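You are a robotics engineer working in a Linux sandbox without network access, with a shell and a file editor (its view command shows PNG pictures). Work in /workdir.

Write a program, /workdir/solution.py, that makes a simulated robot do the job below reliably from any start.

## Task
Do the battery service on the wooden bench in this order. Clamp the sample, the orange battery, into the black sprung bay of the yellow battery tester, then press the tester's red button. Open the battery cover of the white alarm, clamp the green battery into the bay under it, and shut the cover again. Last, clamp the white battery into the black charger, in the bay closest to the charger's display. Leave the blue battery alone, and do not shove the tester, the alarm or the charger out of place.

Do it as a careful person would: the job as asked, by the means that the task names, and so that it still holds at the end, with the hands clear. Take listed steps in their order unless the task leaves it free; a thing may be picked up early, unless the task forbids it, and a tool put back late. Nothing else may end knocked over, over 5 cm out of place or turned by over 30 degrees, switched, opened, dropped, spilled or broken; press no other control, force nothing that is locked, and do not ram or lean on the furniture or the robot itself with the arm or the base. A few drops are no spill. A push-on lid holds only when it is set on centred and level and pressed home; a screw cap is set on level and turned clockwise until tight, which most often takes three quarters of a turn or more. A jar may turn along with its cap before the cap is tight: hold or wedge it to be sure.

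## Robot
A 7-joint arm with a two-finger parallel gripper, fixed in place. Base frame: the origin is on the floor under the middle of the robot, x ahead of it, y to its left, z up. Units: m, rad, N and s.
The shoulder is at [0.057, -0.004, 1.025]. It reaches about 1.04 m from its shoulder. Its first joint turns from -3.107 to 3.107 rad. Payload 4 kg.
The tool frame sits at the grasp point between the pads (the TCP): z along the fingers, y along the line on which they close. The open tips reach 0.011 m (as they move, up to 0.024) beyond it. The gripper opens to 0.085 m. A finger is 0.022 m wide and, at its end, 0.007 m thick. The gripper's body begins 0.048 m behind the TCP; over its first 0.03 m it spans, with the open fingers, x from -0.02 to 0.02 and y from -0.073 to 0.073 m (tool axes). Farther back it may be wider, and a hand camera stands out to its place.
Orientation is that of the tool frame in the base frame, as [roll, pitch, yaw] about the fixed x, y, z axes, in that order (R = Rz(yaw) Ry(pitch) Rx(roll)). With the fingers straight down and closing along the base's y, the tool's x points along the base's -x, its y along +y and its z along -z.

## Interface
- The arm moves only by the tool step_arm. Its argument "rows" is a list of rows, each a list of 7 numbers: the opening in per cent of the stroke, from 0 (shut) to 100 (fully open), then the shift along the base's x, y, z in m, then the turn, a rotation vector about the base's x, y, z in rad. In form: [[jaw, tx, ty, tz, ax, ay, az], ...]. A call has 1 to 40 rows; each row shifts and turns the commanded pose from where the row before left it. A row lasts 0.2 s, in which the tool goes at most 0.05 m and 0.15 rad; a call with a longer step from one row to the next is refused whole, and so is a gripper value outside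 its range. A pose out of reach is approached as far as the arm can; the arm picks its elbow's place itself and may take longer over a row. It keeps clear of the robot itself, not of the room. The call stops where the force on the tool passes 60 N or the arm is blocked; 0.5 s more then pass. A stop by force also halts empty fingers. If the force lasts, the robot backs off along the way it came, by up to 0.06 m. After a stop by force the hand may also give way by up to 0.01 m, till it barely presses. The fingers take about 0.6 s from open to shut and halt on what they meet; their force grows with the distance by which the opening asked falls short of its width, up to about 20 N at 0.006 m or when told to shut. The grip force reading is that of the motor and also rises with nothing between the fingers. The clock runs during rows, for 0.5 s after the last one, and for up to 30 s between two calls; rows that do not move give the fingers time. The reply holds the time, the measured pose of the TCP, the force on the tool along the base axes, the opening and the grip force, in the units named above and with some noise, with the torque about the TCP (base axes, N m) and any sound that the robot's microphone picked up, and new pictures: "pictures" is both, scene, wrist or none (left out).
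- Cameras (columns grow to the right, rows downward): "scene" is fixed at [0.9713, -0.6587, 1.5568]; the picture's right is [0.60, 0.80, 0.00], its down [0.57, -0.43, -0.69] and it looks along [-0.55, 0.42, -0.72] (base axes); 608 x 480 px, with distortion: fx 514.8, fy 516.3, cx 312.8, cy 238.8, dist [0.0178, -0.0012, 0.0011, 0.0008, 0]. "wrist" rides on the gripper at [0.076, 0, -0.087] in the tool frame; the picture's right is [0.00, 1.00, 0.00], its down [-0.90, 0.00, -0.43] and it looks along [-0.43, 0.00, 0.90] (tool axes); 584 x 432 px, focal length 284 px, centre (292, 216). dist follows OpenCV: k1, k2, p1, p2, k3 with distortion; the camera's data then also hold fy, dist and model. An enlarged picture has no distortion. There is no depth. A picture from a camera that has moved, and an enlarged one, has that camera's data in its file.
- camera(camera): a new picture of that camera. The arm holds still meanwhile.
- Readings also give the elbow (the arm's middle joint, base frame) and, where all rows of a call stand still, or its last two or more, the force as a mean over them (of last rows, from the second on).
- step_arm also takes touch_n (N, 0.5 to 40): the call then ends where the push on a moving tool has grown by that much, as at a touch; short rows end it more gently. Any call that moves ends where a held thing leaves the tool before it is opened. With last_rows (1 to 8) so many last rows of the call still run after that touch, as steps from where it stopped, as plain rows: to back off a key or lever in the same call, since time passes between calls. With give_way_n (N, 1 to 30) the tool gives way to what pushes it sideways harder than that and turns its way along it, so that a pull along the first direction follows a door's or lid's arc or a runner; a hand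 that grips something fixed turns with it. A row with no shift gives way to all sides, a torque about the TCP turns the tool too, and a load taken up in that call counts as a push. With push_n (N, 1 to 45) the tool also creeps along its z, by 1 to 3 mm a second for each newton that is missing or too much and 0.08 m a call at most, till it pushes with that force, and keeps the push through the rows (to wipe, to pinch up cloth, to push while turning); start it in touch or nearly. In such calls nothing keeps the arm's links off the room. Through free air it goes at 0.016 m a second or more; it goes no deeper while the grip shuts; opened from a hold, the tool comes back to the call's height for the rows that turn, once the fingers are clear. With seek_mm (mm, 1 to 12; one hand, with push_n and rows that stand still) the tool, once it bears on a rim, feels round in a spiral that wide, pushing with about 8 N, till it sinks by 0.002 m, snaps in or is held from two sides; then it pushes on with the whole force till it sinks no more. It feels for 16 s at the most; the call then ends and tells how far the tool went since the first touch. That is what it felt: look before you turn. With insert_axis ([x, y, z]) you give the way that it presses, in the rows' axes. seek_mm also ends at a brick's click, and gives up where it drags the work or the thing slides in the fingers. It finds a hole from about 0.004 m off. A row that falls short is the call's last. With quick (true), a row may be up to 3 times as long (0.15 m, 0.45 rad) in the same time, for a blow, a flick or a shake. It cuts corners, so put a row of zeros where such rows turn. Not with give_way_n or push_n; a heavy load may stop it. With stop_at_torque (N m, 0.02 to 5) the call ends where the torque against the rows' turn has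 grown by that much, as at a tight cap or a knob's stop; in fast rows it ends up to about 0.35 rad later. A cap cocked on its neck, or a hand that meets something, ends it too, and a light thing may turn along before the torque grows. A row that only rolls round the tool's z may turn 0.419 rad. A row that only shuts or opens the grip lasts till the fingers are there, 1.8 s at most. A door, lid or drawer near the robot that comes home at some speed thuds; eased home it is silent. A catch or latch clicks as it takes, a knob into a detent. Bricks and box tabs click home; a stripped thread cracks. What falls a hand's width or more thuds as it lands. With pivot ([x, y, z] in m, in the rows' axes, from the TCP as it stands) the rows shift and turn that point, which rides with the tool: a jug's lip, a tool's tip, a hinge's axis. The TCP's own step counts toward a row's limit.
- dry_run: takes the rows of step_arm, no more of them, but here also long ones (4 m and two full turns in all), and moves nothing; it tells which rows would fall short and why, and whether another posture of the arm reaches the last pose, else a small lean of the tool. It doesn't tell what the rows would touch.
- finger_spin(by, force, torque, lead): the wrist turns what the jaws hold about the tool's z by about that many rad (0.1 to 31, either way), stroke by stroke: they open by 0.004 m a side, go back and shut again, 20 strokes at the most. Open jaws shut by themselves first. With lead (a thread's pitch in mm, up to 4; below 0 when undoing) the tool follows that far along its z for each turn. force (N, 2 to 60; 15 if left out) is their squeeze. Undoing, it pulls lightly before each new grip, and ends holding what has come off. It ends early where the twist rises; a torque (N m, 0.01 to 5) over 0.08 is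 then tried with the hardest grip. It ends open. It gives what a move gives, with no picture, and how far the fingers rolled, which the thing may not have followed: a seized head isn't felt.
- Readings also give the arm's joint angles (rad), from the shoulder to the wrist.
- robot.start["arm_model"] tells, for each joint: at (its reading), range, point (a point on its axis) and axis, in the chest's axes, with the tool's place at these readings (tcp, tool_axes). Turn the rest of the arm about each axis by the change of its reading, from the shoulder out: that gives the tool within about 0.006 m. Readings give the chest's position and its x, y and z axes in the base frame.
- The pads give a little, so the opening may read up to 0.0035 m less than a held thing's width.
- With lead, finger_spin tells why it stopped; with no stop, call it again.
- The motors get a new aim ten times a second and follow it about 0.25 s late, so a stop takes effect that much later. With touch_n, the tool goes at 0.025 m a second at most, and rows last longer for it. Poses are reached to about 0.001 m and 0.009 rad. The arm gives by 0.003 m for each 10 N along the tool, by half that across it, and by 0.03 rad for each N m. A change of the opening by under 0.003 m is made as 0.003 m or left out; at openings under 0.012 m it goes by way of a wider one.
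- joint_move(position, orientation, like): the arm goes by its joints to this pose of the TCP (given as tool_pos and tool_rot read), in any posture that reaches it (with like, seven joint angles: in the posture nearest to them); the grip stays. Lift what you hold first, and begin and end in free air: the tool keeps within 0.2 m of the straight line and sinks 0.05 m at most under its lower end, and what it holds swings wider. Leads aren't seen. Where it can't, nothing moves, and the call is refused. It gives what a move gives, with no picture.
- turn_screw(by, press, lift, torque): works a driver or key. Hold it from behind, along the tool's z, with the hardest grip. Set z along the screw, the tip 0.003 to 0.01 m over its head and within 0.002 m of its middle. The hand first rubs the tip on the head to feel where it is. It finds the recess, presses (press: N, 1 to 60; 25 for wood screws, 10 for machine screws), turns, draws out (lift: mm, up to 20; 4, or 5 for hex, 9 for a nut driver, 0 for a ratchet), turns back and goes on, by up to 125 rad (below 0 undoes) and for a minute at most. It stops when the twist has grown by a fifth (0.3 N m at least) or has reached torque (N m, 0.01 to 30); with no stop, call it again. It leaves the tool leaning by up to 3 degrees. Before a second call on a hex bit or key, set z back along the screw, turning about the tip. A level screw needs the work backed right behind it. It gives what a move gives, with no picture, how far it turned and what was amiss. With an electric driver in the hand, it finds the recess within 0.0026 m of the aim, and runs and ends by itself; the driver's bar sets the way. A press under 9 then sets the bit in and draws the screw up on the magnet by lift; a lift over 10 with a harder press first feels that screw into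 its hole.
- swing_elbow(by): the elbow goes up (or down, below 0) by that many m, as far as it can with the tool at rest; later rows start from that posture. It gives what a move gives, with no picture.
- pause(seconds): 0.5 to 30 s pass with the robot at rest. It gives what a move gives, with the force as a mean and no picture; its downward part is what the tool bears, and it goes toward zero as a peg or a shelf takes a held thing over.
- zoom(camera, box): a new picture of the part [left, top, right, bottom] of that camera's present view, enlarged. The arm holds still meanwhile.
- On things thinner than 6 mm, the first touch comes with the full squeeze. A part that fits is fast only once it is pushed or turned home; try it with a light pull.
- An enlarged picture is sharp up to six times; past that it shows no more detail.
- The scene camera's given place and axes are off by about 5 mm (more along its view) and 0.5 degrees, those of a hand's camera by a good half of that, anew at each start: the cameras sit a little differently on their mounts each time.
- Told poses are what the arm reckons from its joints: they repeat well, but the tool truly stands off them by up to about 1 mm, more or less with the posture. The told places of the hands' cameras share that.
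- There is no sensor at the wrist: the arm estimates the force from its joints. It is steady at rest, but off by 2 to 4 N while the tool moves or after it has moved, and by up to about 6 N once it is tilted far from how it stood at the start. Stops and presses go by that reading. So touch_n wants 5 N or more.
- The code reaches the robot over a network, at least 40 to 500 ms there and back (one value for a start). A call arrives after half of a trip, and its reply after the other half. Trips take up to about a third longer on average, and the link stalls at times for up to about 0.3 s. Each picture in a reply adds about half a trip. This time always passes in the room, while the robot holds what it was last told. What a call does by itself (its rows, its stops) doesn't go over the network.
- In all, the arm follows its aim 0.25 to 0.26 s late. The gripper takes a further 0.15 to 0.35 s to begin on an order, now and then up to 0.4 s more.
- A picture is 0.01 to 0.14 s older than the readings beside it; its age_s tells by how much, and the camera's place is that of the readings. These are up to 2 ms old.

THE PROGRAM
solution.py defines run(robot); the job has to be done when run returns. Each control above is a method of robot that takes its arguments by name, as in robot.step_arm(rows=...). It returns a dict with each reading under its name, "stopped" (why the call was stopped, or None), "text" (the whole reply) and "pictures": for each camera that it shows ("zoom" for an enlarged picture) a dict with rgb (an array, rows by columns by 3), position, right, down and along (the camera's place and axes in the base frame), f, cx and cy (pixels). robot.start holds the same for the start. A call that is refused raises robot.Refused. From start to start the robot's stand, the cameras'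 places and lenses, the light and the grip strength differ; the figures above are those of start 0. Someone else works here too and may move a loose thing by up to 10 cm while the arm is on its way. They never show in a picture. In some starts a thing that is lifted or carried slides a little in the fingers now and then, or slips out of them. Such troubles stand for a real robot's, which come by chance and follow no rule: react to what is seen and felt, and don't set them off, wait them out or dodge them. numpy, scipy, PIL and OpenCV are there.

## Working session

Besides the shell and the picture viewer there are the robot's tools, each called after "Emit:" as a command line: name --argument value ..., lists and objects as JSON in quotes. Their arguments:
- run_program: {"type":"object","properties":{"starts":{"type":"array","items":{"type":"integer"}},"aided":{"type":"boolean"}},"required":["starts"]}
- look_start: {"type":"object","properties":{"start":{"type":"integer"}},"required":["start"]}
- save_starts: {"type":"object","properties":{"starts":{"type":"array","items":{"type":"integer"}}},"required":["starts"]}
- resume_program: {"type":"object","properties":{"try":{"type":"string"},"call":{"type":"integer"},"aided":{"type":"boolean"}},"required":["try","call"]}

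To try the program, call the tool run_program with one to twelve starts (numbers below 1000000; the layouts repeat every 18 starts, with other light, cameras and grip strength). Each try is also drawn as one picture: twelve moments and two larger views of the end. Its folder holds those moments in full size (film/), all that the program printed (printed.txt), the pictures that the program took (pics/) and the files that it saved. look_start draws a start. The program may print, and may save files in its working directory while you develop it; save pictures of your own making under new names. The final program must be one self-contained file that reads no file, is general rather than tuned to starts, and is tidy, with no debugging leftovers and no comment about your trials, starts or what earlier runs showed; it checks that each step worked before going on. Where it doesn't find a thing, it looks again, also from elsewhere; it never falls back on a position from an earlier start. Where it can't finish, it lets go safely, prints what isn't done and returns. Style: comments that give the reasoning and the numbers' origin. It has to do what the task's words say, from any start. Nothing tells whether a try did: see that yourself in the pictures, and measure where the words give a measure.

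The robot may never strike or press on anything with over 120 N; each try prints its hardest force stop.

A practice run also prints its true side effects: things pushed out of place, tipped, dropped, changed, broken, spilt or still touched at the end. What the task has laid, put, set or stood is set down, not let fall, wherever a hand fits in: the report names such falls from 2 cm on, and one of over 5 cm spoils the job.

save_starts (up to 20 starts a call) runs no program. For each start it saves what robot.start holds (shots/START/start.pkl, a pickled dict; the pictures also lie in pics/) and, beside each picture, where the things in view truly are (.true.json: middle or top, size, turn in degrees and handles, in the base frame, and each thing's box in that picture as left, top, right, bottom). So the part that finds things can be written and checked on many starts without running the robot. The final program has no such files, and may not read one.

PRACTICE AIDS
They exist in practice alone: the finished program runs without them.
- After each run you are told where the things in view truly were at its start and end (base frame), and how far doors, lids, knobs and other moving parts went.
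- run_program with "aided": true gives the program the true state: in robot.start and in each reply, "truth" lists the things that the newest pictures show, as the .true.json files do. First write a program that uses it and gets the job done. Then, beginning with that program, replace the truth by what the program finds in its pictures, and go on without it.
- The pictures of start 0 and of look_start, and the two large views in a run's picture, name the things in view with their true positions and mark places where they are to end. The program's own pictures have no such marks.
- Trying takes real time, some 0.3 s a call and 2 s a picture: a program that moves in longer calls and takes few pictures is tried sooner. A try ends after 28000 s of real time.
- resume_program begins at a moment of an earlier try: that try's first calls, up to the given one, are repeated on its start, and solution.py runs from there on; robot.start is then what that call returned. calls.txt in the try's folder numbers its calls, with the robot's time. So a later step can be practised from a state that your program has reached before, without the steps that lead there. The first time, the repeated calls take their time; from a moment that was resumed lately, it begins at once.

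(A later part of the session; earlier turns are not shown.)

Emit:
run_program --starts '[7002,15303,28806,31417,46658,52369]' --aided false

```text
start 7002: the program ran to its end; ended at 395 s after 214 calls; force stops 0; side effects: none; picture: runs/030_start7002/film.png
truly, at the start (base frame, m): rechargeable battery middle [0.519, -0.273, 0.857], turned 135.0 degrees; battery tester bay top [0.553, -0.072, 0.866], turned 45.0 degrees; battery tester test button middle [0.598, -0.081, 0.868], slid to -0.0 (shut 0.0, open 0.002); alarm battery cover middle [0.458, -0.522, 0.882], turned to -0.0 degrees (shut 0.0, open 105.0); rechargeable battery middle [0.364, -0.329, 0.857], turned -45.0 degrees; alarm battery bay top [0.457, -0.521, 0.862], turned -135.0 degrees; rechargeable battery middle [0.442, -0.195, 0.857], turned 135.0 degrees; charger front bay top [0.749, -0.446, 0.87], turned -135.0 degrees; rechargeable battery middle [0.35, -0.244, 0.857], turned 135.0 degrees; alarm test button middle [0.405, -0.5, 0.884], slid to -0.0 (shut 0.0, open 0.002); carbon monoxide alarm middle [0.437, -0.5, 0.866], turned -135.0 degrees
truly, at the end (base frame, m): rechargeable battery middle [0.556, -0.07, 0.873], turned -46.0 degrees; battery tester bay top [0.556, -0.07, 0.866], turned 44.0 degrees; alarm battery cover middle [0.459, -0.528, 0.882], turned to -0.0 degrees (shut 0.0, open 105.0); alarm battery bay top [0.457, -0.526, 0.862], turned -137.0 degrees; rechargeable battery middle [0.751, -0.453, 0.877], turned 132.0 degrees; charger front bay top [0.751, -0.452, 0.87], turned -136.0 degrees; charger rear bay spring middle [0.794, -0.46, 0.876], slid to -0.0 (shut 0.0, open 0.002); battery charger middle [0.754, -0.456, 0.865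], turned -136.0 degrees; toothbrush head middle [0.656, -0.578, 1.05], turned -135.0 degrees; brush washer ribbed disc middle [0.877, -0.333, 0.894], turned to -0.0 degrees (shut 0.0, open 360.0); brush washer middle [0.868, -0.324, 0.898], turned -135.0 degrees; electric toothbrush middle [0.657, -0.58, 0.937], turned -135.0 degrees; battery charger cord middle [0.869, -0.532, 0.86]; battery charger plug middle [0.939, -0.564, 0.921], turned -135.0 degrees; toothbrush charger middle [0.657, -0.58, 0.866], turned -135.0 degrees; brush washer cord middle [0.99, -0.41, 0.861]
truly, parts that move: battery tester test button slides from 0 (shut) to 2 (open) mm: -0 at the start, -0 to 1 on the way, -0 at the end; alarm battery cover turns from 0 (shut) to 105 (open) degrees: -0 at the start, -0 to 105 on the way, -0 at the end; alarm test button slides from 0 (shut) to 2 (open) mm: -0 at the start, -0 to -0 on the way, -0 at the end; battery tester bay spring slides from 0 (shut) to 2 (open) mm: -0 at the start, -0 to -0 on the way, -0 at the end; charger front bay spring slides from 0 (shut) to 2 (open) mm: -0 at the start, -0 to 1.6 on the way, 1.6 at the end; electric toothbrush power button slides from 0 (shut) to 2 (open) mm: -0 at the start, -0 to -0 on the way, -0 at the end; brush washer power button slides from 0 (shut) to 2 (open) mm: -0 at the start, -0 to -0 on the way, -0 at the end; steriliser box start button slides from 0 (shut) to 2 (open) mm: -0 at the start, -0 to -0 on the way, -0 at the end
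The battery service is done.

start 15303: the program ran to its end; ended at 418 s after 215 calls; force stops 0; side effects: none; picture: runs/030_start15303/film.png
truly, at the start (base frame, m): rechargeable battery middle [0.52, -0.272, 0.857], turned 135.0 degrees; battery tester bay top [0.553, -0.072, 0.866], turned 45.0 degrees; battery tester test button middle [0.598, -0.081, 0.868], slid to -0.0 (shut 0.0, open 0.002); alarm battery cover middle [0.458, -0.522, 0.882], turned to -0.0 degrees (shut 0.0, open 105.0); rechargeable battery middle [0.364, -0.329, 0.857], turned -45.0 degrees; alarm battery bay top [0.457, -0.52, 0.862], turned -135.0 degrees; rechargeable battery middle [0.442, -0.195, 0.857], turned 135.0 degrees; charger front bay top [0.75, -0.445, 0.87], turned -135.0 degrees; rechargeable battery middle [0.35, -0.244, 0.857], turned 135.0 degrees; battery tester middle [0.567, -0.087, 0.863], turned 45.0 degrees; blusher brush middle [0.714, -0.134, 0.863], turned 50.0 degrees; alarm test button middle [0.405, -0.5, 0.884], slid to -0.0 (shut 0.0, open 0.002); carbon monoxide alarm middle [0.437, -0.5, 0.866], turned -135.0 degrees; foundation brush middle [0.757, -0.177, 0.86], turned 50.0 degrees; brush washer power button middle [0.828, -0.284, 0.89], slid to -0.0 (shut 0.0, open 0.002); toothbrush head middle [0.656, -0.578, 1.05], turned -135.0 degrees
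truly, at the end (base frame, m): rechargeable battery middle [0.557, -0.068, 0.873], turned -46.0 degrees; battery tester bay top [0.557, -0.069, 0.866], turned 43.0 degrees; battery tester test button middle [0.602, -0.079, 0.868], slid to -0.0 (shut 0.0, open 0.002); alarm battery cover middle [0.457, -0.525, 0.882], turned to 0.0 degrees (shut 0.0, open 105.0); alarm battery bay top [0.455, -0.523, 0.862], turned -136.0 degrees; rechargeable battery middle [0.748, -0.449, 0.877], turned 134.0 degrees; charger front bay top [0.748, -0.449, 0.87], turned -134.0 degrees; charger rear bay spring middle [0.791, -0.455, 0.876], slid to -0.0 (shut 0.0, open 0.002); battery charger middle [0.751, -0.452, 0.865], turned -134.0 degrees; toothbrush head middle [0.656, -0.578, 1.05], turned -135.0 degrees; brush washer ribbed disc middle [0.877, -0.332, 0.894], turned to -0.0 degrees (shut 0.0, open 360.0); brush washer power button middle [0.828, -0.284, 0.89], slid to -0.0 (shut 0.0, open 0.002); electric toothbrush power button middle [0.647, -0.569, 0.957], slid to -0.0 (shut 0.0, open 0.002); brush washer middle [0.868, -0.323, 0.898], turned -135.0 degrees; electric toothbrush middle [0.658, -0.58, 0.937], turned -135.0 degrees; battery charger cord middle [0.868, -0.529, 0.86]
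truly, parts that move: battery tester test button slides from 0 (shut) to 2 (open) mm: -0 at the start, -0 to 1.7 on the way, -0 at the end; alarm battery cover turns from 0 (shut) to 105 (open) degrees: -0 at the start, -0 to 105 on the way, 0 at the end; alarm test button slides from 0 (shut) to 2 (open) mm: -0 at the start, -0 to -0 on the way, -0 at the end; brush washer power button slides from 0 (shut) to 2 (open) mm: -0 at the start, -0 to -0 on the way, -0 at the end; battery tester bay spring slides from 0 (shut) to 2 (open) mm: -0 at the start, -0 to -0 on the way, -0 at the end; charger front bay spring slides from 0 (shut) to 2 (open) mm: -0 at the start, -0 to 1.7 on the way, 1.6 at the end; electric toothbrush power button slides from 0 (shut) to 2 (open) mm: -0 at the start, -0 to -0 on the way, -0 at the end; steriliser box start button slides from 0 (shut) to 2 (open) mm: -0 at the start, -0 to -0 on the way, -0 at the end
The battery service is done.

start 28806: the program ran to its end; ended at 414 s after 215 calls; force stops 0; side effects: none; picture: runs/030_start28806/film.png
truly, at the start (base frame, m): rechargeable battery middle [0.519, -0.273, 0.857], turned 135.0 degrees; battery tester bay top [0.553, -0.072, 0.866], turned 45.0 degrees; battery tester test button middle [0.598, -0.081, 0.868], slid to -0.0 (shut 0.0, open 0.002); alarm battery cover middle [0.458, -0.522, 0.882], turned to -0.0 degrees (shut 0.0, open 105.0); rechargeable battery middle [0.364, -0.329, 0.857], turned -45.0 degrees; alarm battery bay top [0.457, -0.521, 0.862], turned -135.0 degrees; rechargeable battery middle [0.442, -0.195, 0.857], turned 135.0 degrees; charger front bay top [0.749, -0.446, 0.87], turned -135.0 degrees; rechargeable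 battery middle [0.35, -0.244, 0.857], turned 135.0 degrees; alarm test button middle [0.405, -0.5, 0.884], slid to -0.0 (shut 0.0, open 0.002); battery tester bay spring middle [0.535, -0.09, 0.872], slid to -0.0 (shut 0.0, open 0.002); carbon monoxide alarm middle [0.437, -0.5, 0.866], turned -135.0 degrees; battery tester middle [0.567, -0.087, 0.863], turned 45.0 degrees
truly, at the end (base frame, m): rechargeable battery middle [0.555, -0.07, 0.873], turned -45.0 degrees; battery tester bay top [0.555, -0.07, 0.866], turned 44.0 degrees; battery tester test button middle [0.6, -0.08, 0.868], slid to -0.0 (shut 0.0, open 0.002); alarm battery cover middle [0.461, -0.529, 0.882], turned to -0.0 degrees (shut 0.0, open 105.0); alarm battery bay top [0.459, -0.528, 0.862], turned -136.0 degrees; rechargeable battery middle [0.75, -0.448, 0.877], turned 133.0 degrees; charger front bay top [0.75, -0.447, 0.87], turned -135.0 degrees; charger rear bay spring middle [0.792, -0.454, 0.876], slid to -0.0 (shut 0.0, open 0.002); battery charger middle [0.753, -0.451, 0.865], turned -135.0 degrees; brush washer ribbed disc middle [0.877, -0.333, 0.894], turned to -0.0 degrees (shut 0.0, open 360.0); toothbrush head middle [0.656, -0.578, 1.05], turned -135.0 degrees; brush washer power button middle [0.828, -0.284, 0.89], slid to -0.0 (shut 0.0, open 0.002); brush washer middle [0.868, -0.324, 0.898], turned -135.0 degrees; electric toothbrush middle [0.657, -0.58, 0.937], turned -135.0 degrees; battery charger cord middle [0.869, -0.529, 0.86]; battery charger plug middle [0.939, -0.564, 0.921], turned -135.0 degrees
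truly, parts that move: battery tester test button slides from 0 (shut) to 2 (open) mm: -0 at the start, -0 to 1.6 on the way, -0 at the end; alarm battery cover turns from 0 (shut) to 105 (open) degrees: -0 at the start, -0 to 105 on the way, -0 at the end; alarm test button slides from 0 (shut) to 2 (open) mm: -0 at the start, -0 to -0 on the way, -0 at the end; battery tester bay spring slides from 0 (shut) to 2 (open) mm: -0 at the start, -0 to 1.5 on the way, 1.4 at the end; brush washer power button slides from 0 (shut) to 2 (open) mm: -0 at the start, -0 to -0 on the way, -0 at the end; brush washer ribbed disc turns from 0 (shut) to 360 (open) degrees: -0 at the start, -0 to -0 on the way, -0 at the end; electric toothbrush power button slides from 0 (shut) to 2 (open) mm: -0 at the start, -0 to -0 on the way, -0 at the end; charger front bay spring slides from 0 (shut) to 2 (open) mm: -0 at the start, -0 to -0 on the way, -0 at the end
The battery service is done.

start 31417: the program ran to its end; ended at 384 s after 227 calls; force stops 0; side effects: none; picture: runs/030_start31417/film.png
truly, at the start (base frame, m): rechargeable battery middle [0.413, -0.237, 0.857], turned 135.0 degrees; battery tester bay top [0.447, -0.037, 0.866], turned 45.0 degrees; battery tester test button middle [0.492, -0.045, 0.868], slid to -0.0 (shut 0.0, open 0.002); alarm battery cover middle [0.352, -0.487, 0.882], turned to -0.0 degrees (shut 0.0, open 105.0); rechargeable battery middle [0.258, -0.293, 0.857], turned -45.0 degrees; alarm battery bay top [0.351, -0.485, 0.862], turned -135.0 degrees; rechargeable battery middle [0.336, -0.159, 0.857], turned 135.0 degrees; charger front bay top [0.643, -0.41, 0.87], turned -135.0 degrees; rechargeable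 battery middle [0.244, -0.209, 0.857], turned 135.0 degrees; alarm test button middle [0.299, -0.465, 0.884], slid to -0.0 (shut 0.0, open 0.002); carbon monoxide alarm middle [0.331, -0.465, 0.866], turned -135.0 degrees; toothbrush head middle [0.55, -0.543, 1.05], turned -135.0 degrees; electric toothbrush power button middle [0.54, -0.533, 0.957], slid to -0.0 (shut 0.0, open 0.002); battery tester middle [0.461, -0.051, 0.863], turned 45.0 degrees
truly, at the end (base frame, m): rechargeable battery middle [0.449, -0.035, 0.873], turned -46.0 degrees; battery tester bay top [0.448, -0.035, 0.866], turned 44.0 degrees; battery tester test button middle [0.493, -0.044, 0.868], slid to -0.0 (shut 0.0, open 0.002); alarm battery cover middle [0.354, -0.492, 0.882], turned to -0.0 degrees (shut 0.0, open 105.0); alarm battery bay top [0.353, -0.491, 0.862], turned -136.0 degrees; rechargeable battery middle [0.643, -0.413, 0.877], turned 135.0 degrees; charger front bay top [0.642, -0.411, 0.87], turned -135.0 degrees; charger rear bay spring middle [0.685, -0.418, 0.876], slid to -0.0 (shut 0.0, open 0.002); battery charger middle [0.646, -0.415, 0.865], turned -135.0 degrees; brush washer ribbed disc middle [0.771, -0.297, 0.894], turned to -0.0 degrees (shut 0.0, open 360.0); toothbrush head middle [0.55, -0.543, 1.05], turned -135.0 degrees; brush washer power button middle [0.722, -0.248, 0.89], slid to -0.0 (shut 0.0, open 0.002); brush washer middle [0.762, -0.288, 0.898], turned -135.0 degrees; electric toothbrush power button middle [0.54, -0.533, 0.957], slid to -0.0 (shut 0.0, open 0.002); electric toothbrush middle [0.552, -0.544, 0.937], turned -135.0 degrees; battery charger cord middle [0.762, -0.493, 0.86]
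truly, parts that move: battery tester test button slides from 0 (shut) to 2 (open) mm: -0 at the start, -0 to 1.5 on the way, -0 at the end; alarm battery cover turns from 0 (shut) to 105 (open) degrees: -0 at the start, -0 to 104.4 on the way, -0 at the end; alarm test button slides from 0 (shut) to 2 (open) mm: -0 at the start, -0 to -0 on the way, -0 at the end; electric toothbrush power button slides from 0 (shut) to 2 (open) mm: -0 at the start, -0 to -0 on the way, -0 at the end; battery tester bay spring slides from 0 (shut) to 2 (open) mm: -0 at the start, -0 to -0 on the way, -0 at the end; brush washer power button slides from 0 (shut) to 2 (open) mm: -0 at the start, -0 to -0 on the way, -0 at the end; charger front bay spring slides from 0 (shut) to 2 (open) mm: -0 at the start, -0 to 1.6 on the way, 1.5 at the end; charger rear bay spring slides from 0 (shut) to 2 (open) mm: -0 at the start, -0 to -0 on the way, -0 at the end
The battery service is done.

start 46658: the program ran to its end; ended at 412 s after 228 calls; force stops 0; side effects: none; picture: runs/030_start46658/film.png
truly, at the start (base frame, m): rechargeable battery middle [0.449, -0.273, 0.857], turned 135.0 degrees; battery tester bay top [0.482, -0.072, 0.866], turned 45.0 degrees; battery tester test button middle [0.527, -0.081, 0.868], slid to -0.0 (shut 0.0, open 0.002); alarm battery cover middle [0.388, -0.522, 0.882], turned to -0.0 degrees (shut 0.0, open 105.0); rechargeable battery middle [0.294, -0.329, 0.857], turned -45.0 degrees; alarm battery bay top [0.386, -0.521, 0.862], turned -135.0 degrees; rechargeable battery middle [0.371, -0.195, 0.857], turned 135.0 degrees; charger front bay top [0.679, -0.446, 0.87], turned -135.0 degrees; battery tester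 middle [0.497, -0.087, 0.863], turned 45.0 degrees; rechargeable battery middle [0.279, -0.244, 0.857], turned 135.0 degrees; blusher brush middle [0.643, -0.134, 0.863], turned 50.0 degrees; foundation brush middle [0.686, -0.177, 0.86], turned 50.0 degrees; alarm test button middle [0.334, -0.5, 0.884], slid to -0.0 (shut 0.0, open 0.002); carbon monoxide alarm middle [0.366, -0.5, 0.866], turned -135.0 degrees; brush washer power button middle [0.757, -0.284, 0.89], slid to -0.0 (shut 0.0, open 0.002); toothbrush head middle [0.585, -0.578, 1.05], turned -135.0 degrees
truly, at the end (base frame, m): rechargeable battery middle [0.485, -0.07, 0.873], turned -46.0 degrees; battery tester bay top [0.485, -0.07, 0.866], turned 44.0 degrees; battery tester test button middle [0.53, -0.079, 0.868], slid to -0.0 (shut 0.0, open 0.002); alarm battery cover middle [0.391, -0.53, 0.882], turned to -0.0 degrees (shut 0.0, open 105.0); alarm battery bay top [0.389, -0.528, 0.862], turned -137.0 degrees; rechargeable battery middle [0.678, -0.447, 0.877], turned 134.0 degrees; charger front bay top [0.678, -0.446, 0.87], turned -135.0 degrees; charger rear bay spring middle [0.721, -0.453, 0.876], slid to -0.0 (shut 0.0, open 0.002); battery charger middle [0.682, -0.45, 0.865], turned -135.0 degrees; brush washer ribbed disc middle [0.806, -0.333, 0.894], turned to -0.0 degrees (shut 0.0, open 360.0); toothbrush head middle [0.585, -0.578, 1.05], turned -135.0 degrees; brush washer power button middle [0.757, -0.284, 0.89], slid to -0.0 (shut 0.0, open 0.002); brush washer middle [0.797, -0.324, 0.898], turned -135.0 degrees; electric toothbrush power button middle [0.576, -0.569, 0.957], slid to -0.0 (shut 0.0, open 0.002); electric toothbrush middle [0.587, -0.58, 0.937],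 turned -135.0 degrees; battery charger cord middle [0.797, -0.529, 0.86]
truly, parts that move: battery tester test button slides from 0 (shut) to 2 (open) mm: -0 at the start, -0 to 1.3 on the way, -0 at the end; alarm battery cover turns from 0 (shut) to 105 (open) degrees: -0 at the start, -0 to 105 on the way, -0 at the end; alarm test button slides from 0 (shut) to 2 (open) mm: -0 at the start, -0 to -0 on the way, -0 at the end; brush washer power button slides from 0 (shut) to 2 (open) mm: -0 at the start, -0 to -0 on the way, -0 at the end; battery tester bay spring slides from 0 (shut) to 2 (open) mm: -0 at the start, -0 to -0 on the way, -0 at the end; charger front bay spring slides from 0 (shut) to 2 (open) mm: -0 at the start, -0 to -0 on the way, -0 at the end; steriliser box start button slides from 0 (shut) to 2 (open) mm: -0 at the start, -0 to -0 on the way, -0 at the end; electric toothbrush power button slides from 0 (shut) to 2 (open) mm: -0 at the start, -0 to -0 on the way, -0 at the end
The battery service is done.

start 52369: the program ran to its end; ended at 416 s after 217 calls; force stops 0; side effects: none; picture: runs/030_start52369/film.png
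truly, at the start (base frame, m): rechargeable battery middle [0.413, -0.237, 0.857], turned 135.0 degrees; battery tester bay top [0.447, -0.037, 0.866], turned 45.0 degrees; battery tester test button middle [0.492, -0.045, 0.868], slid to -0.0 (shut 0.0, open 0.002); alarm battery cover middle [0.352, -0.487, 0.882], turned to -0.0 degrees (shut 0.0, open 105.0); rechargeable battery middle [0.258, -0.293, 0.857], turned -45.0 degrees; alarm battery bay top [0.351, -0.485, 0.862], turned -135.0 degrees; rechargeable battery middle [0.336, -0.159, 0.857], turned 135.0 degrees; charger front bay top [0.643, -0.41, 0.87], turned -135.0 degrees; rechargeable battery middle [0.244, -0.209, 0.857], turned 135.0 degrees; alarm test button middle [0.299, -0.465, 0.884], slid to -0.0 (shut 0.0, open 0.002); carbon monoxide alarm middle [0.33, -0.465, 0.866], turned -135.0 degrees; toothbrush head middle [0.55, -0.543, 1.05], turned -135.0 degrees; battery tester bay spring middle [0.429, -0.055, 0.872], slid to -0.0 (shut 0.0, open 0.002); electric toothbrush power button middle [0.54, -0.534, 0.957], slid to -0.0 (shut 0.0, open 0.002); battery tester middle [0.461, -0.051, 0.863], turned 45.0 degrees; electric toothbrush middle [0.551, -0.545, 0.937], turned -135.0 degrees
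truly, at the end (base frame, m): rechargeable battery middle [0.447, -0.033, 0.873], turned -43.0 degrees; battery tester bay top [0.446, -0.033, 0.866], turned 44.0 degrees; battery tester test button middle [0.492, -0.042, 0.868], slid to -0.0 (shut 0.0, open 0.002); alarm battery cover middle [0.353, -0.492, 0.882], turned to -0.0 degrees (shut 0.0, open 105.0); alarm battery bay top [0.352, -0.49, 0.862], turned -135.0 degrees; rechargeable battery middle [0.643, -0.412, 0.877], turned 134.0 degrees; charger front bay top [0.643, -0.411, 0.87], turned -135.0 degrees; charger rear bay spring middle [0.685, -0.418, 0.876], slid to -0.0 (shut 0.0, open 0.002); battery charger middle [0.646, -0.415, 0.865], turned -135.0 degrees; brush washer ribbed disc middle [0.771, -0.297, 0.894], turned to -0.0 degrees (shut 0.0, open 360.0); toothbrush head middle [0.55, -0.543, 1.05], turned -135.0 degrees; brush washer power button middle [0.722, -0.248, 0.89], slid to -0.0 (shut 0.0, open 0.002); brush washer middle [0.762, -0.288, 0.898], turned -135.0 degrees; electric toothbrush power button middle [0.54, -0.534, 0.957], slid to -0.0 (shut 0.0, open 0.002); electric toothbrush middle [0.551, -0.545, 0.937], turned -135.0 degrees; battery charger cord middle [0.762, -0.494, 0.86]
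truly, parts that move: battery tester test button slides from 0 (shut) to 2 (open) mm: -0 at the start, -0 to 1.6 on the way, -0 at the end; alarm battery cover turns from 0 (shut) to 105 (open) degrees: -0 at the start, -0 to 105 on the way, -0 at the end; alarm test button slides from 0 (shut) to 2 (open) mm: -0 at the start, -0 to -0 on the way, -0 at the end; battery tester bay spring slides from 0 (shut) to 2 (open) mm: -0 at the start, -0 to 1.9 on the way, 1.6 at the end; electric toothbrush power button slides from 0 (shut) to 2 (open) mm: -0 at the start, -0 to -0 on the way, -0 at the end; brush washer power button slides from 0 (shut) to 2 (open) mm: -0 at the start, -0 to -0 on the way, -0 at the end; charger front bay spring slides from 0 (shut) to 2 (open) mm: -0 at the start, -0 to 1.6 on the way, 1.6 at the end; brush washer ribbed disc turns from 0 (shut) to 360 (open) degrees: -0 at the start, -0 to -0 on the way, -0 at the end
The battery service is done.
```

```bash
cd /workdir && md5sum solution.py dev/final_a.py && wc -l solution.py && ls runs | tail -20
```

```text
4cf38c7a5c9bbad66189573218dcdf00  solution.py
4cf38c7a5c9bbad66189573218dcdf00  dev/final_a.py
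1179 solution.py
027_start42
028_start39
028_start42
028_start45
028_start48
028_start51
028_start54
028_start57
028_start60
029_start22
029_start39
029_start42
029_start54
029_start61
030_start15303
030_start28806
030_start31417
030_start46658
030_start52369
030_start7002
```

```bash
cd /workdir && sed -n 1,420p solution.py
```

```text
"""Battery service: orange cell into the tester, green into the alarm, white into the charger.

Everything is found with the hand camera. A coarse template search tells roughly where a thing
is; an edge fit in an enlarged picture then gives its pose to a few tenths of a millimetre.

Lengths are in mm and angles in degrees; only the calls to the robot use m and rad.
A pose is a 4 x 4 matrix that maps a thing's own axes into the robot's base frame.
"""
import re
from collections import namedtuple
from itertools import product

import cv2
import numpy as np
from scipy.optimize import least_squares
from scipy.spatial.transform import Rotation


class Trouble(Exception):
    """A step cannot be finished; the text says why."""


# ------------------------------------------------------------------------------ geometry

def shift(x, y, z):
    pose = np.eye(4)
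    pose[:3, 3] = x, y, z
    return pose


def turn(x=0.0, y=0.0, z=0.0):
    """Rotation given as a rotation vector in degrees."""
    pose = np.eye(4)
    pose[:3, :3] = Rotation.from_rotvec([x, y, z], degrees=True).as_matrix()
    return pose


def offset(six):
    """Small change of a pose: three shifts and three turns."""
    return shift(*six[:3]) @ turn(*six[3:])


def inverse(pose):
    return np.linalg.inv(pose)


def place(pose):
    return pose[:3, 3].copy()


def transform(pose, points):
    return np.asarray(points, float) @ pose[:3, :3].T + pose[:3, 3]


def heading(pose):
    """Direction of the pose's x axis on the bench."""
    return np.degrees(np.arctan2(pose[1, 0], pose[0, 0]))


def wrap(angle):
    return (angle + 180.0) % 360.0 - 180.0


def alike(pose, other, distance=15.0):
    """Whether two poses on the bench are about the same."""
    return np.linalg.norm(place(pose) - place(other)) < distance and abs(wrap(heading(pose) - heading(other))) < 20


DOWN = turn(x=180)  # makes a tool frame, z down, from a frame with z up


# ------------------------------------------------------------------------------ the things

# Colours as the cameras show them in middling light. Only contrasts are ever compared,
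# so brightness and colour cast matter little.
WOOD, WHITE, GREY, DARK, BLACK = (165, 128, 82), (208, 195, 168), (120, 112, 98), (62, 57, 47), (30, 28, 22)
YELLOW, RED, LCD = (188, 135, 22), (155, 35, 35), (148, 149, 116)
ORANGE, GREEN, BLUE = (200, 98, 28), (72, 125, 58), (50, 80, 150)
ANY = (np.nan,) * 3  # for places whose look changes during the job

# A flat patch of colour on a thing: centre, size and shape. `around` is the colour beside it
# where its outline is crisp enough to measure with, else None.
Mark = namedtuple("Mark", "x y z width depth colour around round", defaults=(None, False))

# Sample points on outlines, each with its outward normal, its tangent and the colour step
# (inside minus outside) that is expected there; a step of zero stands for "any contrast".
Edges = namedtuple("Edges", "points normals tangents steps")


def join_edges(parts):
    return Edges(*(np.concatenate(field) for field in zip(*parts)))


def line_edges(start, end, normal, step, count):
    along = np.subtract(end, start, dtype=float)
    points = start + np.linspace(0, 1, count)[:, None] * along
    return Edges(points, *(np.tile(np.asarray(v, float), (count, 1))
                           for v in (normal, along / np.linalg.norm(along), step)))


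def mark_edges(mark):
    """A mark's outline, sampled about every 2 mm and leaving out the corners."""
    centre, step = np.array(mark[:3], float), np.subtract(mark.colour, mark.around)
    if mark.round:
        angle = np.linspace(0, 2 * np.pi, max(12, int(1.5 * mark.width)), endpoint=False)
        out = np.c_[np.cos(angle), np.sin(angle), 0 * angle]
        return Edges(centre + out * mark.width / 2, out, np.cross([0, 0, 1], out), np.tile(step, (len(out), 1)))
    half, sides = np.array([mark.width / 2, mark.depth / 2, 0]), []
    for normal in np.array([[1, 0, 0], [0, 1, 0], [-1, 0, 0], [0, -1, 0]]):
        middle, span = centre + normal * half, 0.8 * half * np.cross([0, 0, 1], normal)
        sides.append(line_edges(middle - span, middle + span, normal, step, max(2, int(np.linalg.norm(span)))))
    return join_edges(sides)


class Device:
    """Tester, alarm or charger. Its origin is the middle of the floor of the bay to be filled,
    x points to the bay's plus contact and z up; the controls lie towards -y."""

    def __init__(self, name, height, marks, lines=(), rim=7.0):
        self.name, self.marks = name, marks
        self.height = height  # of the origin over the bench
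        self.rim = rim        # how much bench round it belongs to its template
        self.outline = join_edges([mark_edges(m) for m in marks if m.around] + list(lines))
        self.middle = np.array(marks[0][:3], float)
        self.size = np.hypot(marks[0].width, marks[0].depth)

    def edges(self, eye):
        return self.outline


class Cell:
    """An AA cell. Its origin is its middle, x points to its plus end."""

    RADIUS, LENGTH = 7.2, 50.2
    LABEL_START, BAND_START, LABEL_END = -23.3, 15.4, 22.9  # the pale band is at the plus end
    height, middle, size = RADIUS, np.zeros(3), 60.0

    def __init__(self, name, colour, rim=7.0):
        self.name, self.colour, self.rim = name, colour, rim
        ink = BLACK if colour != GREEN else WHITE
        self.marks = [Mark(0, 0, 0, 49, 14.4, colour), Mark(20, 0, 0, 8, 14.4, WHITE),
                      Mark(7, 0, 0, 8, 9, tuple(np.add(colour, ink) / 2))]

    def edges(self, eye, ground=WOOD, flanks_from=-22):
        """The two flanks and the rings round the label, as far as they face a camera at `eye`.
        `ground` is the colour behind the cell."""
        axis = np.array([1.0, 0, 0])
        front = np.array([0, eye[1], eye[2]]) / np.hypot(eye[1], eye[2])
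        side = np.cross(axis, front)
        parts = []
        for out in (side, -side):
            for start, end, colour in ((flanks_from, 14, self.colour), (17, 22, WHITE)):
                step = np.nan_to_num(np.subtract(colour, ground))
                parts.append(line_edges(start * axis + self.RADIUS * out, end * axis + self.RADIUS * out,
                                        out, step, (end - start) // 2 + 1))
        angle = np.radians(np.linspace(-50, 50, 11))[:, None]
        ring = np.cos(angle) * front + np.sin(angle) * side
        rings = [(self.LABEL_START, -1, np.nan_to_num(np.subtract(self.colour, ground))),
                 (self.LABEL_END, 1, np.subtract(WHITE, GREY))]
        if self.colour != WHITE:
            rings.append((self.BAND_START, 1, np.subtract(self.colour, WHITE)))
        for x, sign, step in rings:
            parts.append(Edges(x * axis + self.RADIUS * ring, np.tile(sign * axis, (11, 1)),
                               np.cross(axis, ring), np.tile(step, (11, 1))))
        return join_edges(parts)

    def has_label(self, picture, pose):
        """Whether it is this cell that lies there, and this way round. The cells are all of one
        shape, and their print may have rolled out of sight."""
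        eye = eye_of(picture, pose)

        def between(start, end):
            x, angle = np.meshgrid(np.linspace(start, end, 9), np.arctan2(eye[1], eye[2]) + np.linspace(-0.7, 0.7, 9))
            ring = np.stack([x, self.RADIUS * np.sin(angle), self.RADIUS * np.cos(angle)], -1)
            return picture.colours(transform(pose, ring))

        def hue(start, end, percentile):
            seen = np.percentile(between(start, end), percentile, (0, 1)) + 1
            return min((ORANGE, GREEN, WHITE, BLUE, WOOD, YELLOW),
                       key=lambda colour: np.linalg.norm(np.divide(colour, sum(colour)) - seen / seen.sum()))

        def shade(start, end):
            return tones(between(start, end))[..., 0].mean()

        # On the white cell only shade tells the ends apart: its band is a tenth darker than its label.
        # The same step at the other end is taken off, so that soft shadows cancel.
        step = sum(end * (shade(16.2 * end, 21 * end) - shade(13.2 * end, 14.6 * end)) for end in (1, -1))
        return (picture.shows(transform(pose, [(-22, 0, 0), (22, 0, 0)])).all()
                and hue(-21, -8, 25) == self.colour  # by its darker samples, which are free of glare
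                and hue(16.5, 22, 50) == WHITE and (self.colour != WHITE or step < 0))


# The sizes below were measured in rectified close-ups. The first mark is the body.
TESTER_BUTTON = Mark(26.1, -38.2, 4.0, 17.3, 17.3, RED, None, True)
TESTER = Device("tester", 16.0, [
    Mark(0, -20.8, 0, 83, 74, YELLOW),
    Mark(0, 0, 8, 58, 20, BLACK), Mark(0, 0, 8, 53, 17, ANY),              # bay
    Mark(-14.0, -38.2, 0.5, 48.1, 22.0, BLACK, YELLOW),                    # display frame
    Mark(-14.0, -38.2, 0.5, 44.1, 18.1, LCD, BLACK),
    Mark(26.1, -38.2, 0.0, 21.1, 21.1, DARK, YELLOW, True),                # ring round the button
    TESTER_BUTTON,
], [line_edges((x, -8, 11), (x, 8, 11), (np.sign(x), 0, 0), np.subtract(BLACK, YELLOW), 8)
    for x in (-29.2, 29.2)])                                               # end walls of the bay
ALARM = Device("alarm", 12.0, [
    Mark(0, -28, 20, 100, 114, WHITE),
    Mark(0, 10, 20, 120, 64, ANY),                                         # cover or compartment
    Mark(22.2, -51.1, 20.3, 27.2, 27.2, GREY, WHITE, True),                # its own test button
    Mark(-1.9, -41.1, 20.4, 4.1, 4.1, BLACK, WHITE, True),                 # lamps
    Mark(-1.9, -61.2, 20.4, 5.9, 5.9, BLACK, WHITE, True),
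    Mark(-26.0, -53.3, 20.5, 30.6, 24.2, (150, 140, 120), WHITE),          # the vent bars as one block
])
CHARGER = Device("charger", 20.0, [
    Mark(0, 4.2, 0, 80, 108, DARK),
    Mark(0, 0, 4, 58, 28, ANY), Mark(0, 36, 4, 58, 24, BLACK),             # the two bays
    Mark(0, -32.05, 0.5, 64, 22, BLACK),                                   # display frame
    Mark(0, -32.05, 0.5, 60.2, 18.1, LCD, BLACK),
    Mark(-14.15, -27.4, 0.5, 11.7, 5.4, BLACK, LCD),                       # its two bars
    Mark(14.15, -27.4, 0.5, 11.7, 5.4, BLACK, LCD),
], rim=-2.0)  # seen at a slant, its dark sides would blur the outline
ORANGE_CELL, GREEN_CELL = Cell("orange battery", ORANGE), Cell("green battery", GREEN)
WHITE_CELL = Cell("white battery", WHITE)


def cover_pose(alarm, angle):
    """The alarm's cover, opened by `angle`. Its origin is on the hinge; the plate reaches 50 mm
    along -y and its outer face lies at z = 4."""
    return alarm @ shift(0, 29.7, 18) @ turn(x=-angle)


# From outside, the cover shows its sides and its front edge. Its inner face lies in the shade and
# hardly differs from the wood, so from that side its bright rim and its tab are used.
ON_WOOD = np.subtract(WHITE, WOOD)
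COVER_OUTSIDE = join_edges(
    [line_edges((x, -48, 3), (x, -12, 3), (np.sign(x), 0, 0), ON_WOOD, 19) for x in (-50, 50)]
    + [line_edges((x, -50, 4), (x + 32, -50, 4), (0, -1, 0), np.zeros(3), 12) for x in (-48, 16)])
COVER_INSIDE = join_edges(
    [line_edges((x, -50, z), (x + width, -50, z), (0, 0, 1), ON_WOOD, 12)
     for x, width, z in ((-48, 32, 4), (-10, 20, 13), (16, 32, 4))]
    + [line_edges((x, -50, 6), (x, -50, 12), (np.sign(x), 0, 0), ON_WOOD, 6) for x in (-11.5, 11.5)])


# ------------------------------------------------------------------------------ pictures

class Picture:
    """A picture with the camera's pose. `mount` corrects the told pose, in the camera's axes."""

    def __init__(self, data, mount=np.eye(4)):
        self.hand = None  # the fingertips' pose and their opening, where they hide part of the view
        self.rgb = np.asarray(data["rgb"], np.float32)
        self.told = shift(*np.multiply(data["position"], 1000))
        axes = np.array([data["right"], data["down"], data["along"]], float).T
        self.told[:3, :3] = Rotation.from_matrix(axes).as_matrix()
        self.pose = self.told @ mount
        self.f, self.centre = data["f"], np.array([data["cx"], data["cy"]]) - 0.5
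        smooth = cv2.GaussianBlur(self.rgb, (0, 0), 0.8)
        self.slopes = [cv2.Sobel(smooth, -1, dx, 1 - dx) / 8 for dx in (1, 0)]

    def project(self, points):
        """Pixels of points in the base frame, and how many pixels a millimetre is there."""
        local = transform(inverse(self.pose), points)
        scale = self.f / np.maximum(local[..., 2], 1.0)
        return self.centre + local[..., :2] * scale[..., None], scale

    def shows(self, points):
        """Which points lie within the picture and are not behind the fingers."""
        pixels = self.project(points)[0]
        shown = ((pixels >= 3) & (pixels <= np.array(self.rgb.shape[1::-1]) - 4)).all(-1)
        if self.hand is not None:
            # Where the line of sight crosses the plane of the fingers' near sides, each covers a
            # wedge that starts at its tip and widens with the linkage; the palm begins 65 mm back.
            tips, opening = self.hand
            eye = transform(inverse(tips), place(self.pose))
            sight = transform(inverse(tips), points) - eye
            crossing = eye + sight * ((eye[0] - 13) / np.maximum(-sight[..., :1], 1e-6))
            back, aside = -crossing[..., 2], abs(crossing[..., 1])
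            before = back < 13 * (opening / 85) ** 2 - 1  # the tips draw back as they open
            between = (aside < opening / 2 * np.maximum(0.66, 1 - back / 120) - 3) & (back < 65)
            shown &= before | between | (aside > opening / 2 + 11 + 0.8 * back)
        return shown

    def colours(self, points):
        return sample(self.rgb, self.project(points)[0])


def sample(image, pixels):
    """The image at a two-dimensional array of pixel positions."""
    pixels = pixels.astype(np.float32)
    return cv2.remap(image, pixels[..., 0], pixels[..., 1], cv2.INTER_LINEAR, borderMode=cv2.BORDER_REPLICATE)


def tones(rgb):
    """Log brightness and two log colour ratios; light and colour cast only add constants to them.
    Brightness counts half, because shadows change it."""
    red, green, blue = np.moveaxis(np.log(np.asarray(rgb, np.float32) + 50), -1, 0)
    return np.stack([0.5 * green, red - green, blue - green], -1)


def template(thing, pixel):
    """The thing from above with a rim of bench, `pixel` mm to a pixel, centred on its middle."""
    body = thing.marks[0]
    half = np.ceil((np.array([body.width, body.depth]) / 2 + thing.rim) / pixel).astype(int)
    x, y = np.meshgrid(*((np.arange(4 * (2 * n + 1)) - 4 * n - 1.5) * pixel / 4 for n in half))
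    image = np.full(x.shape + (3,), WOOD, np.float32)
    for mark in thing.marks:
        u, v = (x + body.x - mark.x) / mark.width, (y + body.y - mark.y) / mark.depth
        image[(np.hypot(u, v) if mark.round else np.maximum(abs(u), abs(v))) < 0.5] = mark.colour
    return tones(cv2.resize(image, tuple(2 * half + 1), interpolation=cv2.INTER_AREA))


def search(thing, picture, bench, centre, radius, headings=range(0, 360, 10), count=1):
    """The likeliest poses of a thing that stands on the bench within `radius` of `centre`,
    as (likeness, pose). Likeness is 1 for the template's own pattern at its own contrast."""
    pixel = thing.size / (70 if radius < 100 else 35)
    pattern = template(thing, pixel)
    weights = np.isfinite(pattern[..., 0]) / np.float32(np.isfinite(pattern[..., 0]).sum())
    pattern = np.nan_to_num(pattern - np.nanmean(pattern, (0, 1)))
    contrast = (weights * (pattern ** 2).sum(-1)).sum()
    half = int((radius + thing.size / 2) / pixel) + 8
    level = bench + thing.height + thing.middle[2]
    x, y = np.meshgrid(*[np.arange(-2 * half, 2 * half + 1) * pixel / 2] * 2)
    plane = np.stack([x + centre[0], y + centre[1], level + 0 * x], -1)
    (pixels, scale), seen = picture.project(plane), picture.shows(plane)
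    if not seen.any():
        return []
    blur = max(0.3, 0.3 * pixel * np.median(scale[seen]))
    ground = tones(sample(cv2.GaussianBlur(picture.rgb, (0, 0), blur), pixels))
    ground = np.where(seen[..., None], ground - np.median(ground[seen], 0), 0)[::2, ::2].astype(np.float32)

    top, top_heading = np.full(ground.shape[:2], -1, np.float32), np.zeros(ground.shape[:2])
    size = ground.shape[1::-1]
    for angle in headings:
        spin = cv2.getRotationMatrix2D((half, half), angle, 1)
        layers = cv2.split(cv2.warpAffine(ground, spin, size))
        common = sum(cv2.filter2D(layer, -1, weights * pattern[..., i]) for i, layer in enumerate(layers))
        spread = cv2.filter2D(sum(layer ** 2 for layer in layers), -1, weights) \
            - sum(cv2.filter2D(layer, -1, weights) ** 2 for layer in layers)
        likeness = 2 * common / (spread + contrast)
        likeness = cv2.warpAffine(likeness, spin, size, flags=cv2.INTER_LINEAR | cv2.WARP_INVERSE_MAP)
        top_heading[likeness > top] = angle
        top = np.maximum(top, likeness)

    x, y, found = x[::2, ::2], y[::2, ::2], []
    top[np.hypot(x, y) > radius] = -1
    for _ in range(count):
        peak = np.unravel_index(np.argmax(top), top.shape)
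        pose = shift(centre[0] + x[peak], centre[1] + y[peak], level) @ turn(z=top_heading[peak])
        found.append((float(top[peak]), pose @ shift(*-thing.middle)))
        top[np.hypot(x - x[peak], y - y[peak]) < thing.size / 2] = -1
    return found


def nearest_edges(picture, pose, edges, reach):
    """Looks up to `reach` mm to either side of each outline point for the edge expected there.
    Gives the pixels found, the edges' normals in the picture and whether each was found."""
    def pixels_at(points):
        return picture.project(transform(pose, points))

    pixels, scale = pixels_at(edges.points)
    along = pixels_at(edges.points + 0.1 * edges.tangents)[0] - pixels
    out = pixels_at(edges.points + 0.1 * edges.normals)[0] - pixels
    normals = np.c_[-along[:, 1], along[:, 0]] / np.linalg.norm(along, axis=1, keepdims=True)
    normals *= np.sign((normals * out).sum(1))[:, None]
    stations = np.linspace(-1, 1, 41)
    span = np.maximum(reach * scale, 2.0)[:, None] * normals
    probes = pixels[:, None] + stations[:, None] * span[:, None]
    slope = sum(sample(picture.slopes[i], probes) * normals[:, None, i, None] for i in (0, 1))
    size = np.linalg.norm(edges.steps, axis=1)[:, None]
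    strength = np.where(size > 0, -(slope * edges.steps[:, None]).sum(-1) / np.maximum(size, 1),
                        np.linalg.norm(slope, axis=-1))
    # Of the local peaks take the strongest, with a liking for near ones.
    left, middle, right = strength[:, :-2], strength[:, 1:-1], strength[:, 2:]
    peaks = np.where((middle >= left) & (middle > right), middle, 0)
    index = np.arange(len(pixels)), np.argmax(peaks * np.exp(-stations[1:-1] ** 2), 1)
    between = 0.5 * (left - right)[index] / np.minimum((left - 2 * middle + right)[index], -1e-6)
    station = stations[1:-1][index[1]] + np.clip(between, -0.5, 0.5) * (stations[1] - stations[0])
    found = peaks[index] > 4.0  # levels per pixel: wood grain and noise stay below this
    return pixels + station[:, None] * span, normals, found


def fit(picture, pose, edges, freedom, reaches=(3.0, 2.0, 1.0, 0.7)):
    """Moves a pose until its outline lies on the picture's edges. `freedom` is how far each of its
    three shifts and three turns may be off (0: fixed). Gives the pose and the share of the
    outline that was then found in place."""
    usable = picture.shows(transform(pose, edges.points))
    if usable.sum() < max(10, 0.4 * len(usable)):
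        return pose, 0.0
    edges = Edges(*(field[usable] for field in edges))
    freedom = np.asarray(freedom, float)
    free = freedom > 0
    amounts = np.zeros(free.sum())

    def moved(amounts):
        six = np.zeros(6)
        six[free] = amounts * freedom[free]
        return pose @ offset(six)

    def misses(amounts):
        pixels, scale = picture.project(transform(moved(amounts), edges.points))
        return ((pixels - targets) * normals).sum(1) / scale

    for reach in reaches:
        targets, normals, found = nearest_edges(picture, moved(amounts), edges, reach)
        if free.any():
            amounts = least_squares(lambda a: np.r_[misses(a) * found, 0.3 * a], amounts,
                                    loss="cauchy", f_scale=reach / 4, max_nfev=12).x
    tolerance = max(0.45, 0.9 / picture.project(place(pose))[1])
    return moved(amounts), float(np.mean(found & (abs(misses(amounts)) < tolerance)))


def best(fits):
    """Of several results of `fit`, the one with the greatest share."""
    return max(fits, key=lambda result: result[1], default=(None, 0.0))


def eye_of(picture, pose):
    """The camera's place in a thing's own axes."""
    return transform(inverse(pose), place(picture.pose))


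def cover_angle(picture, alarm):
```

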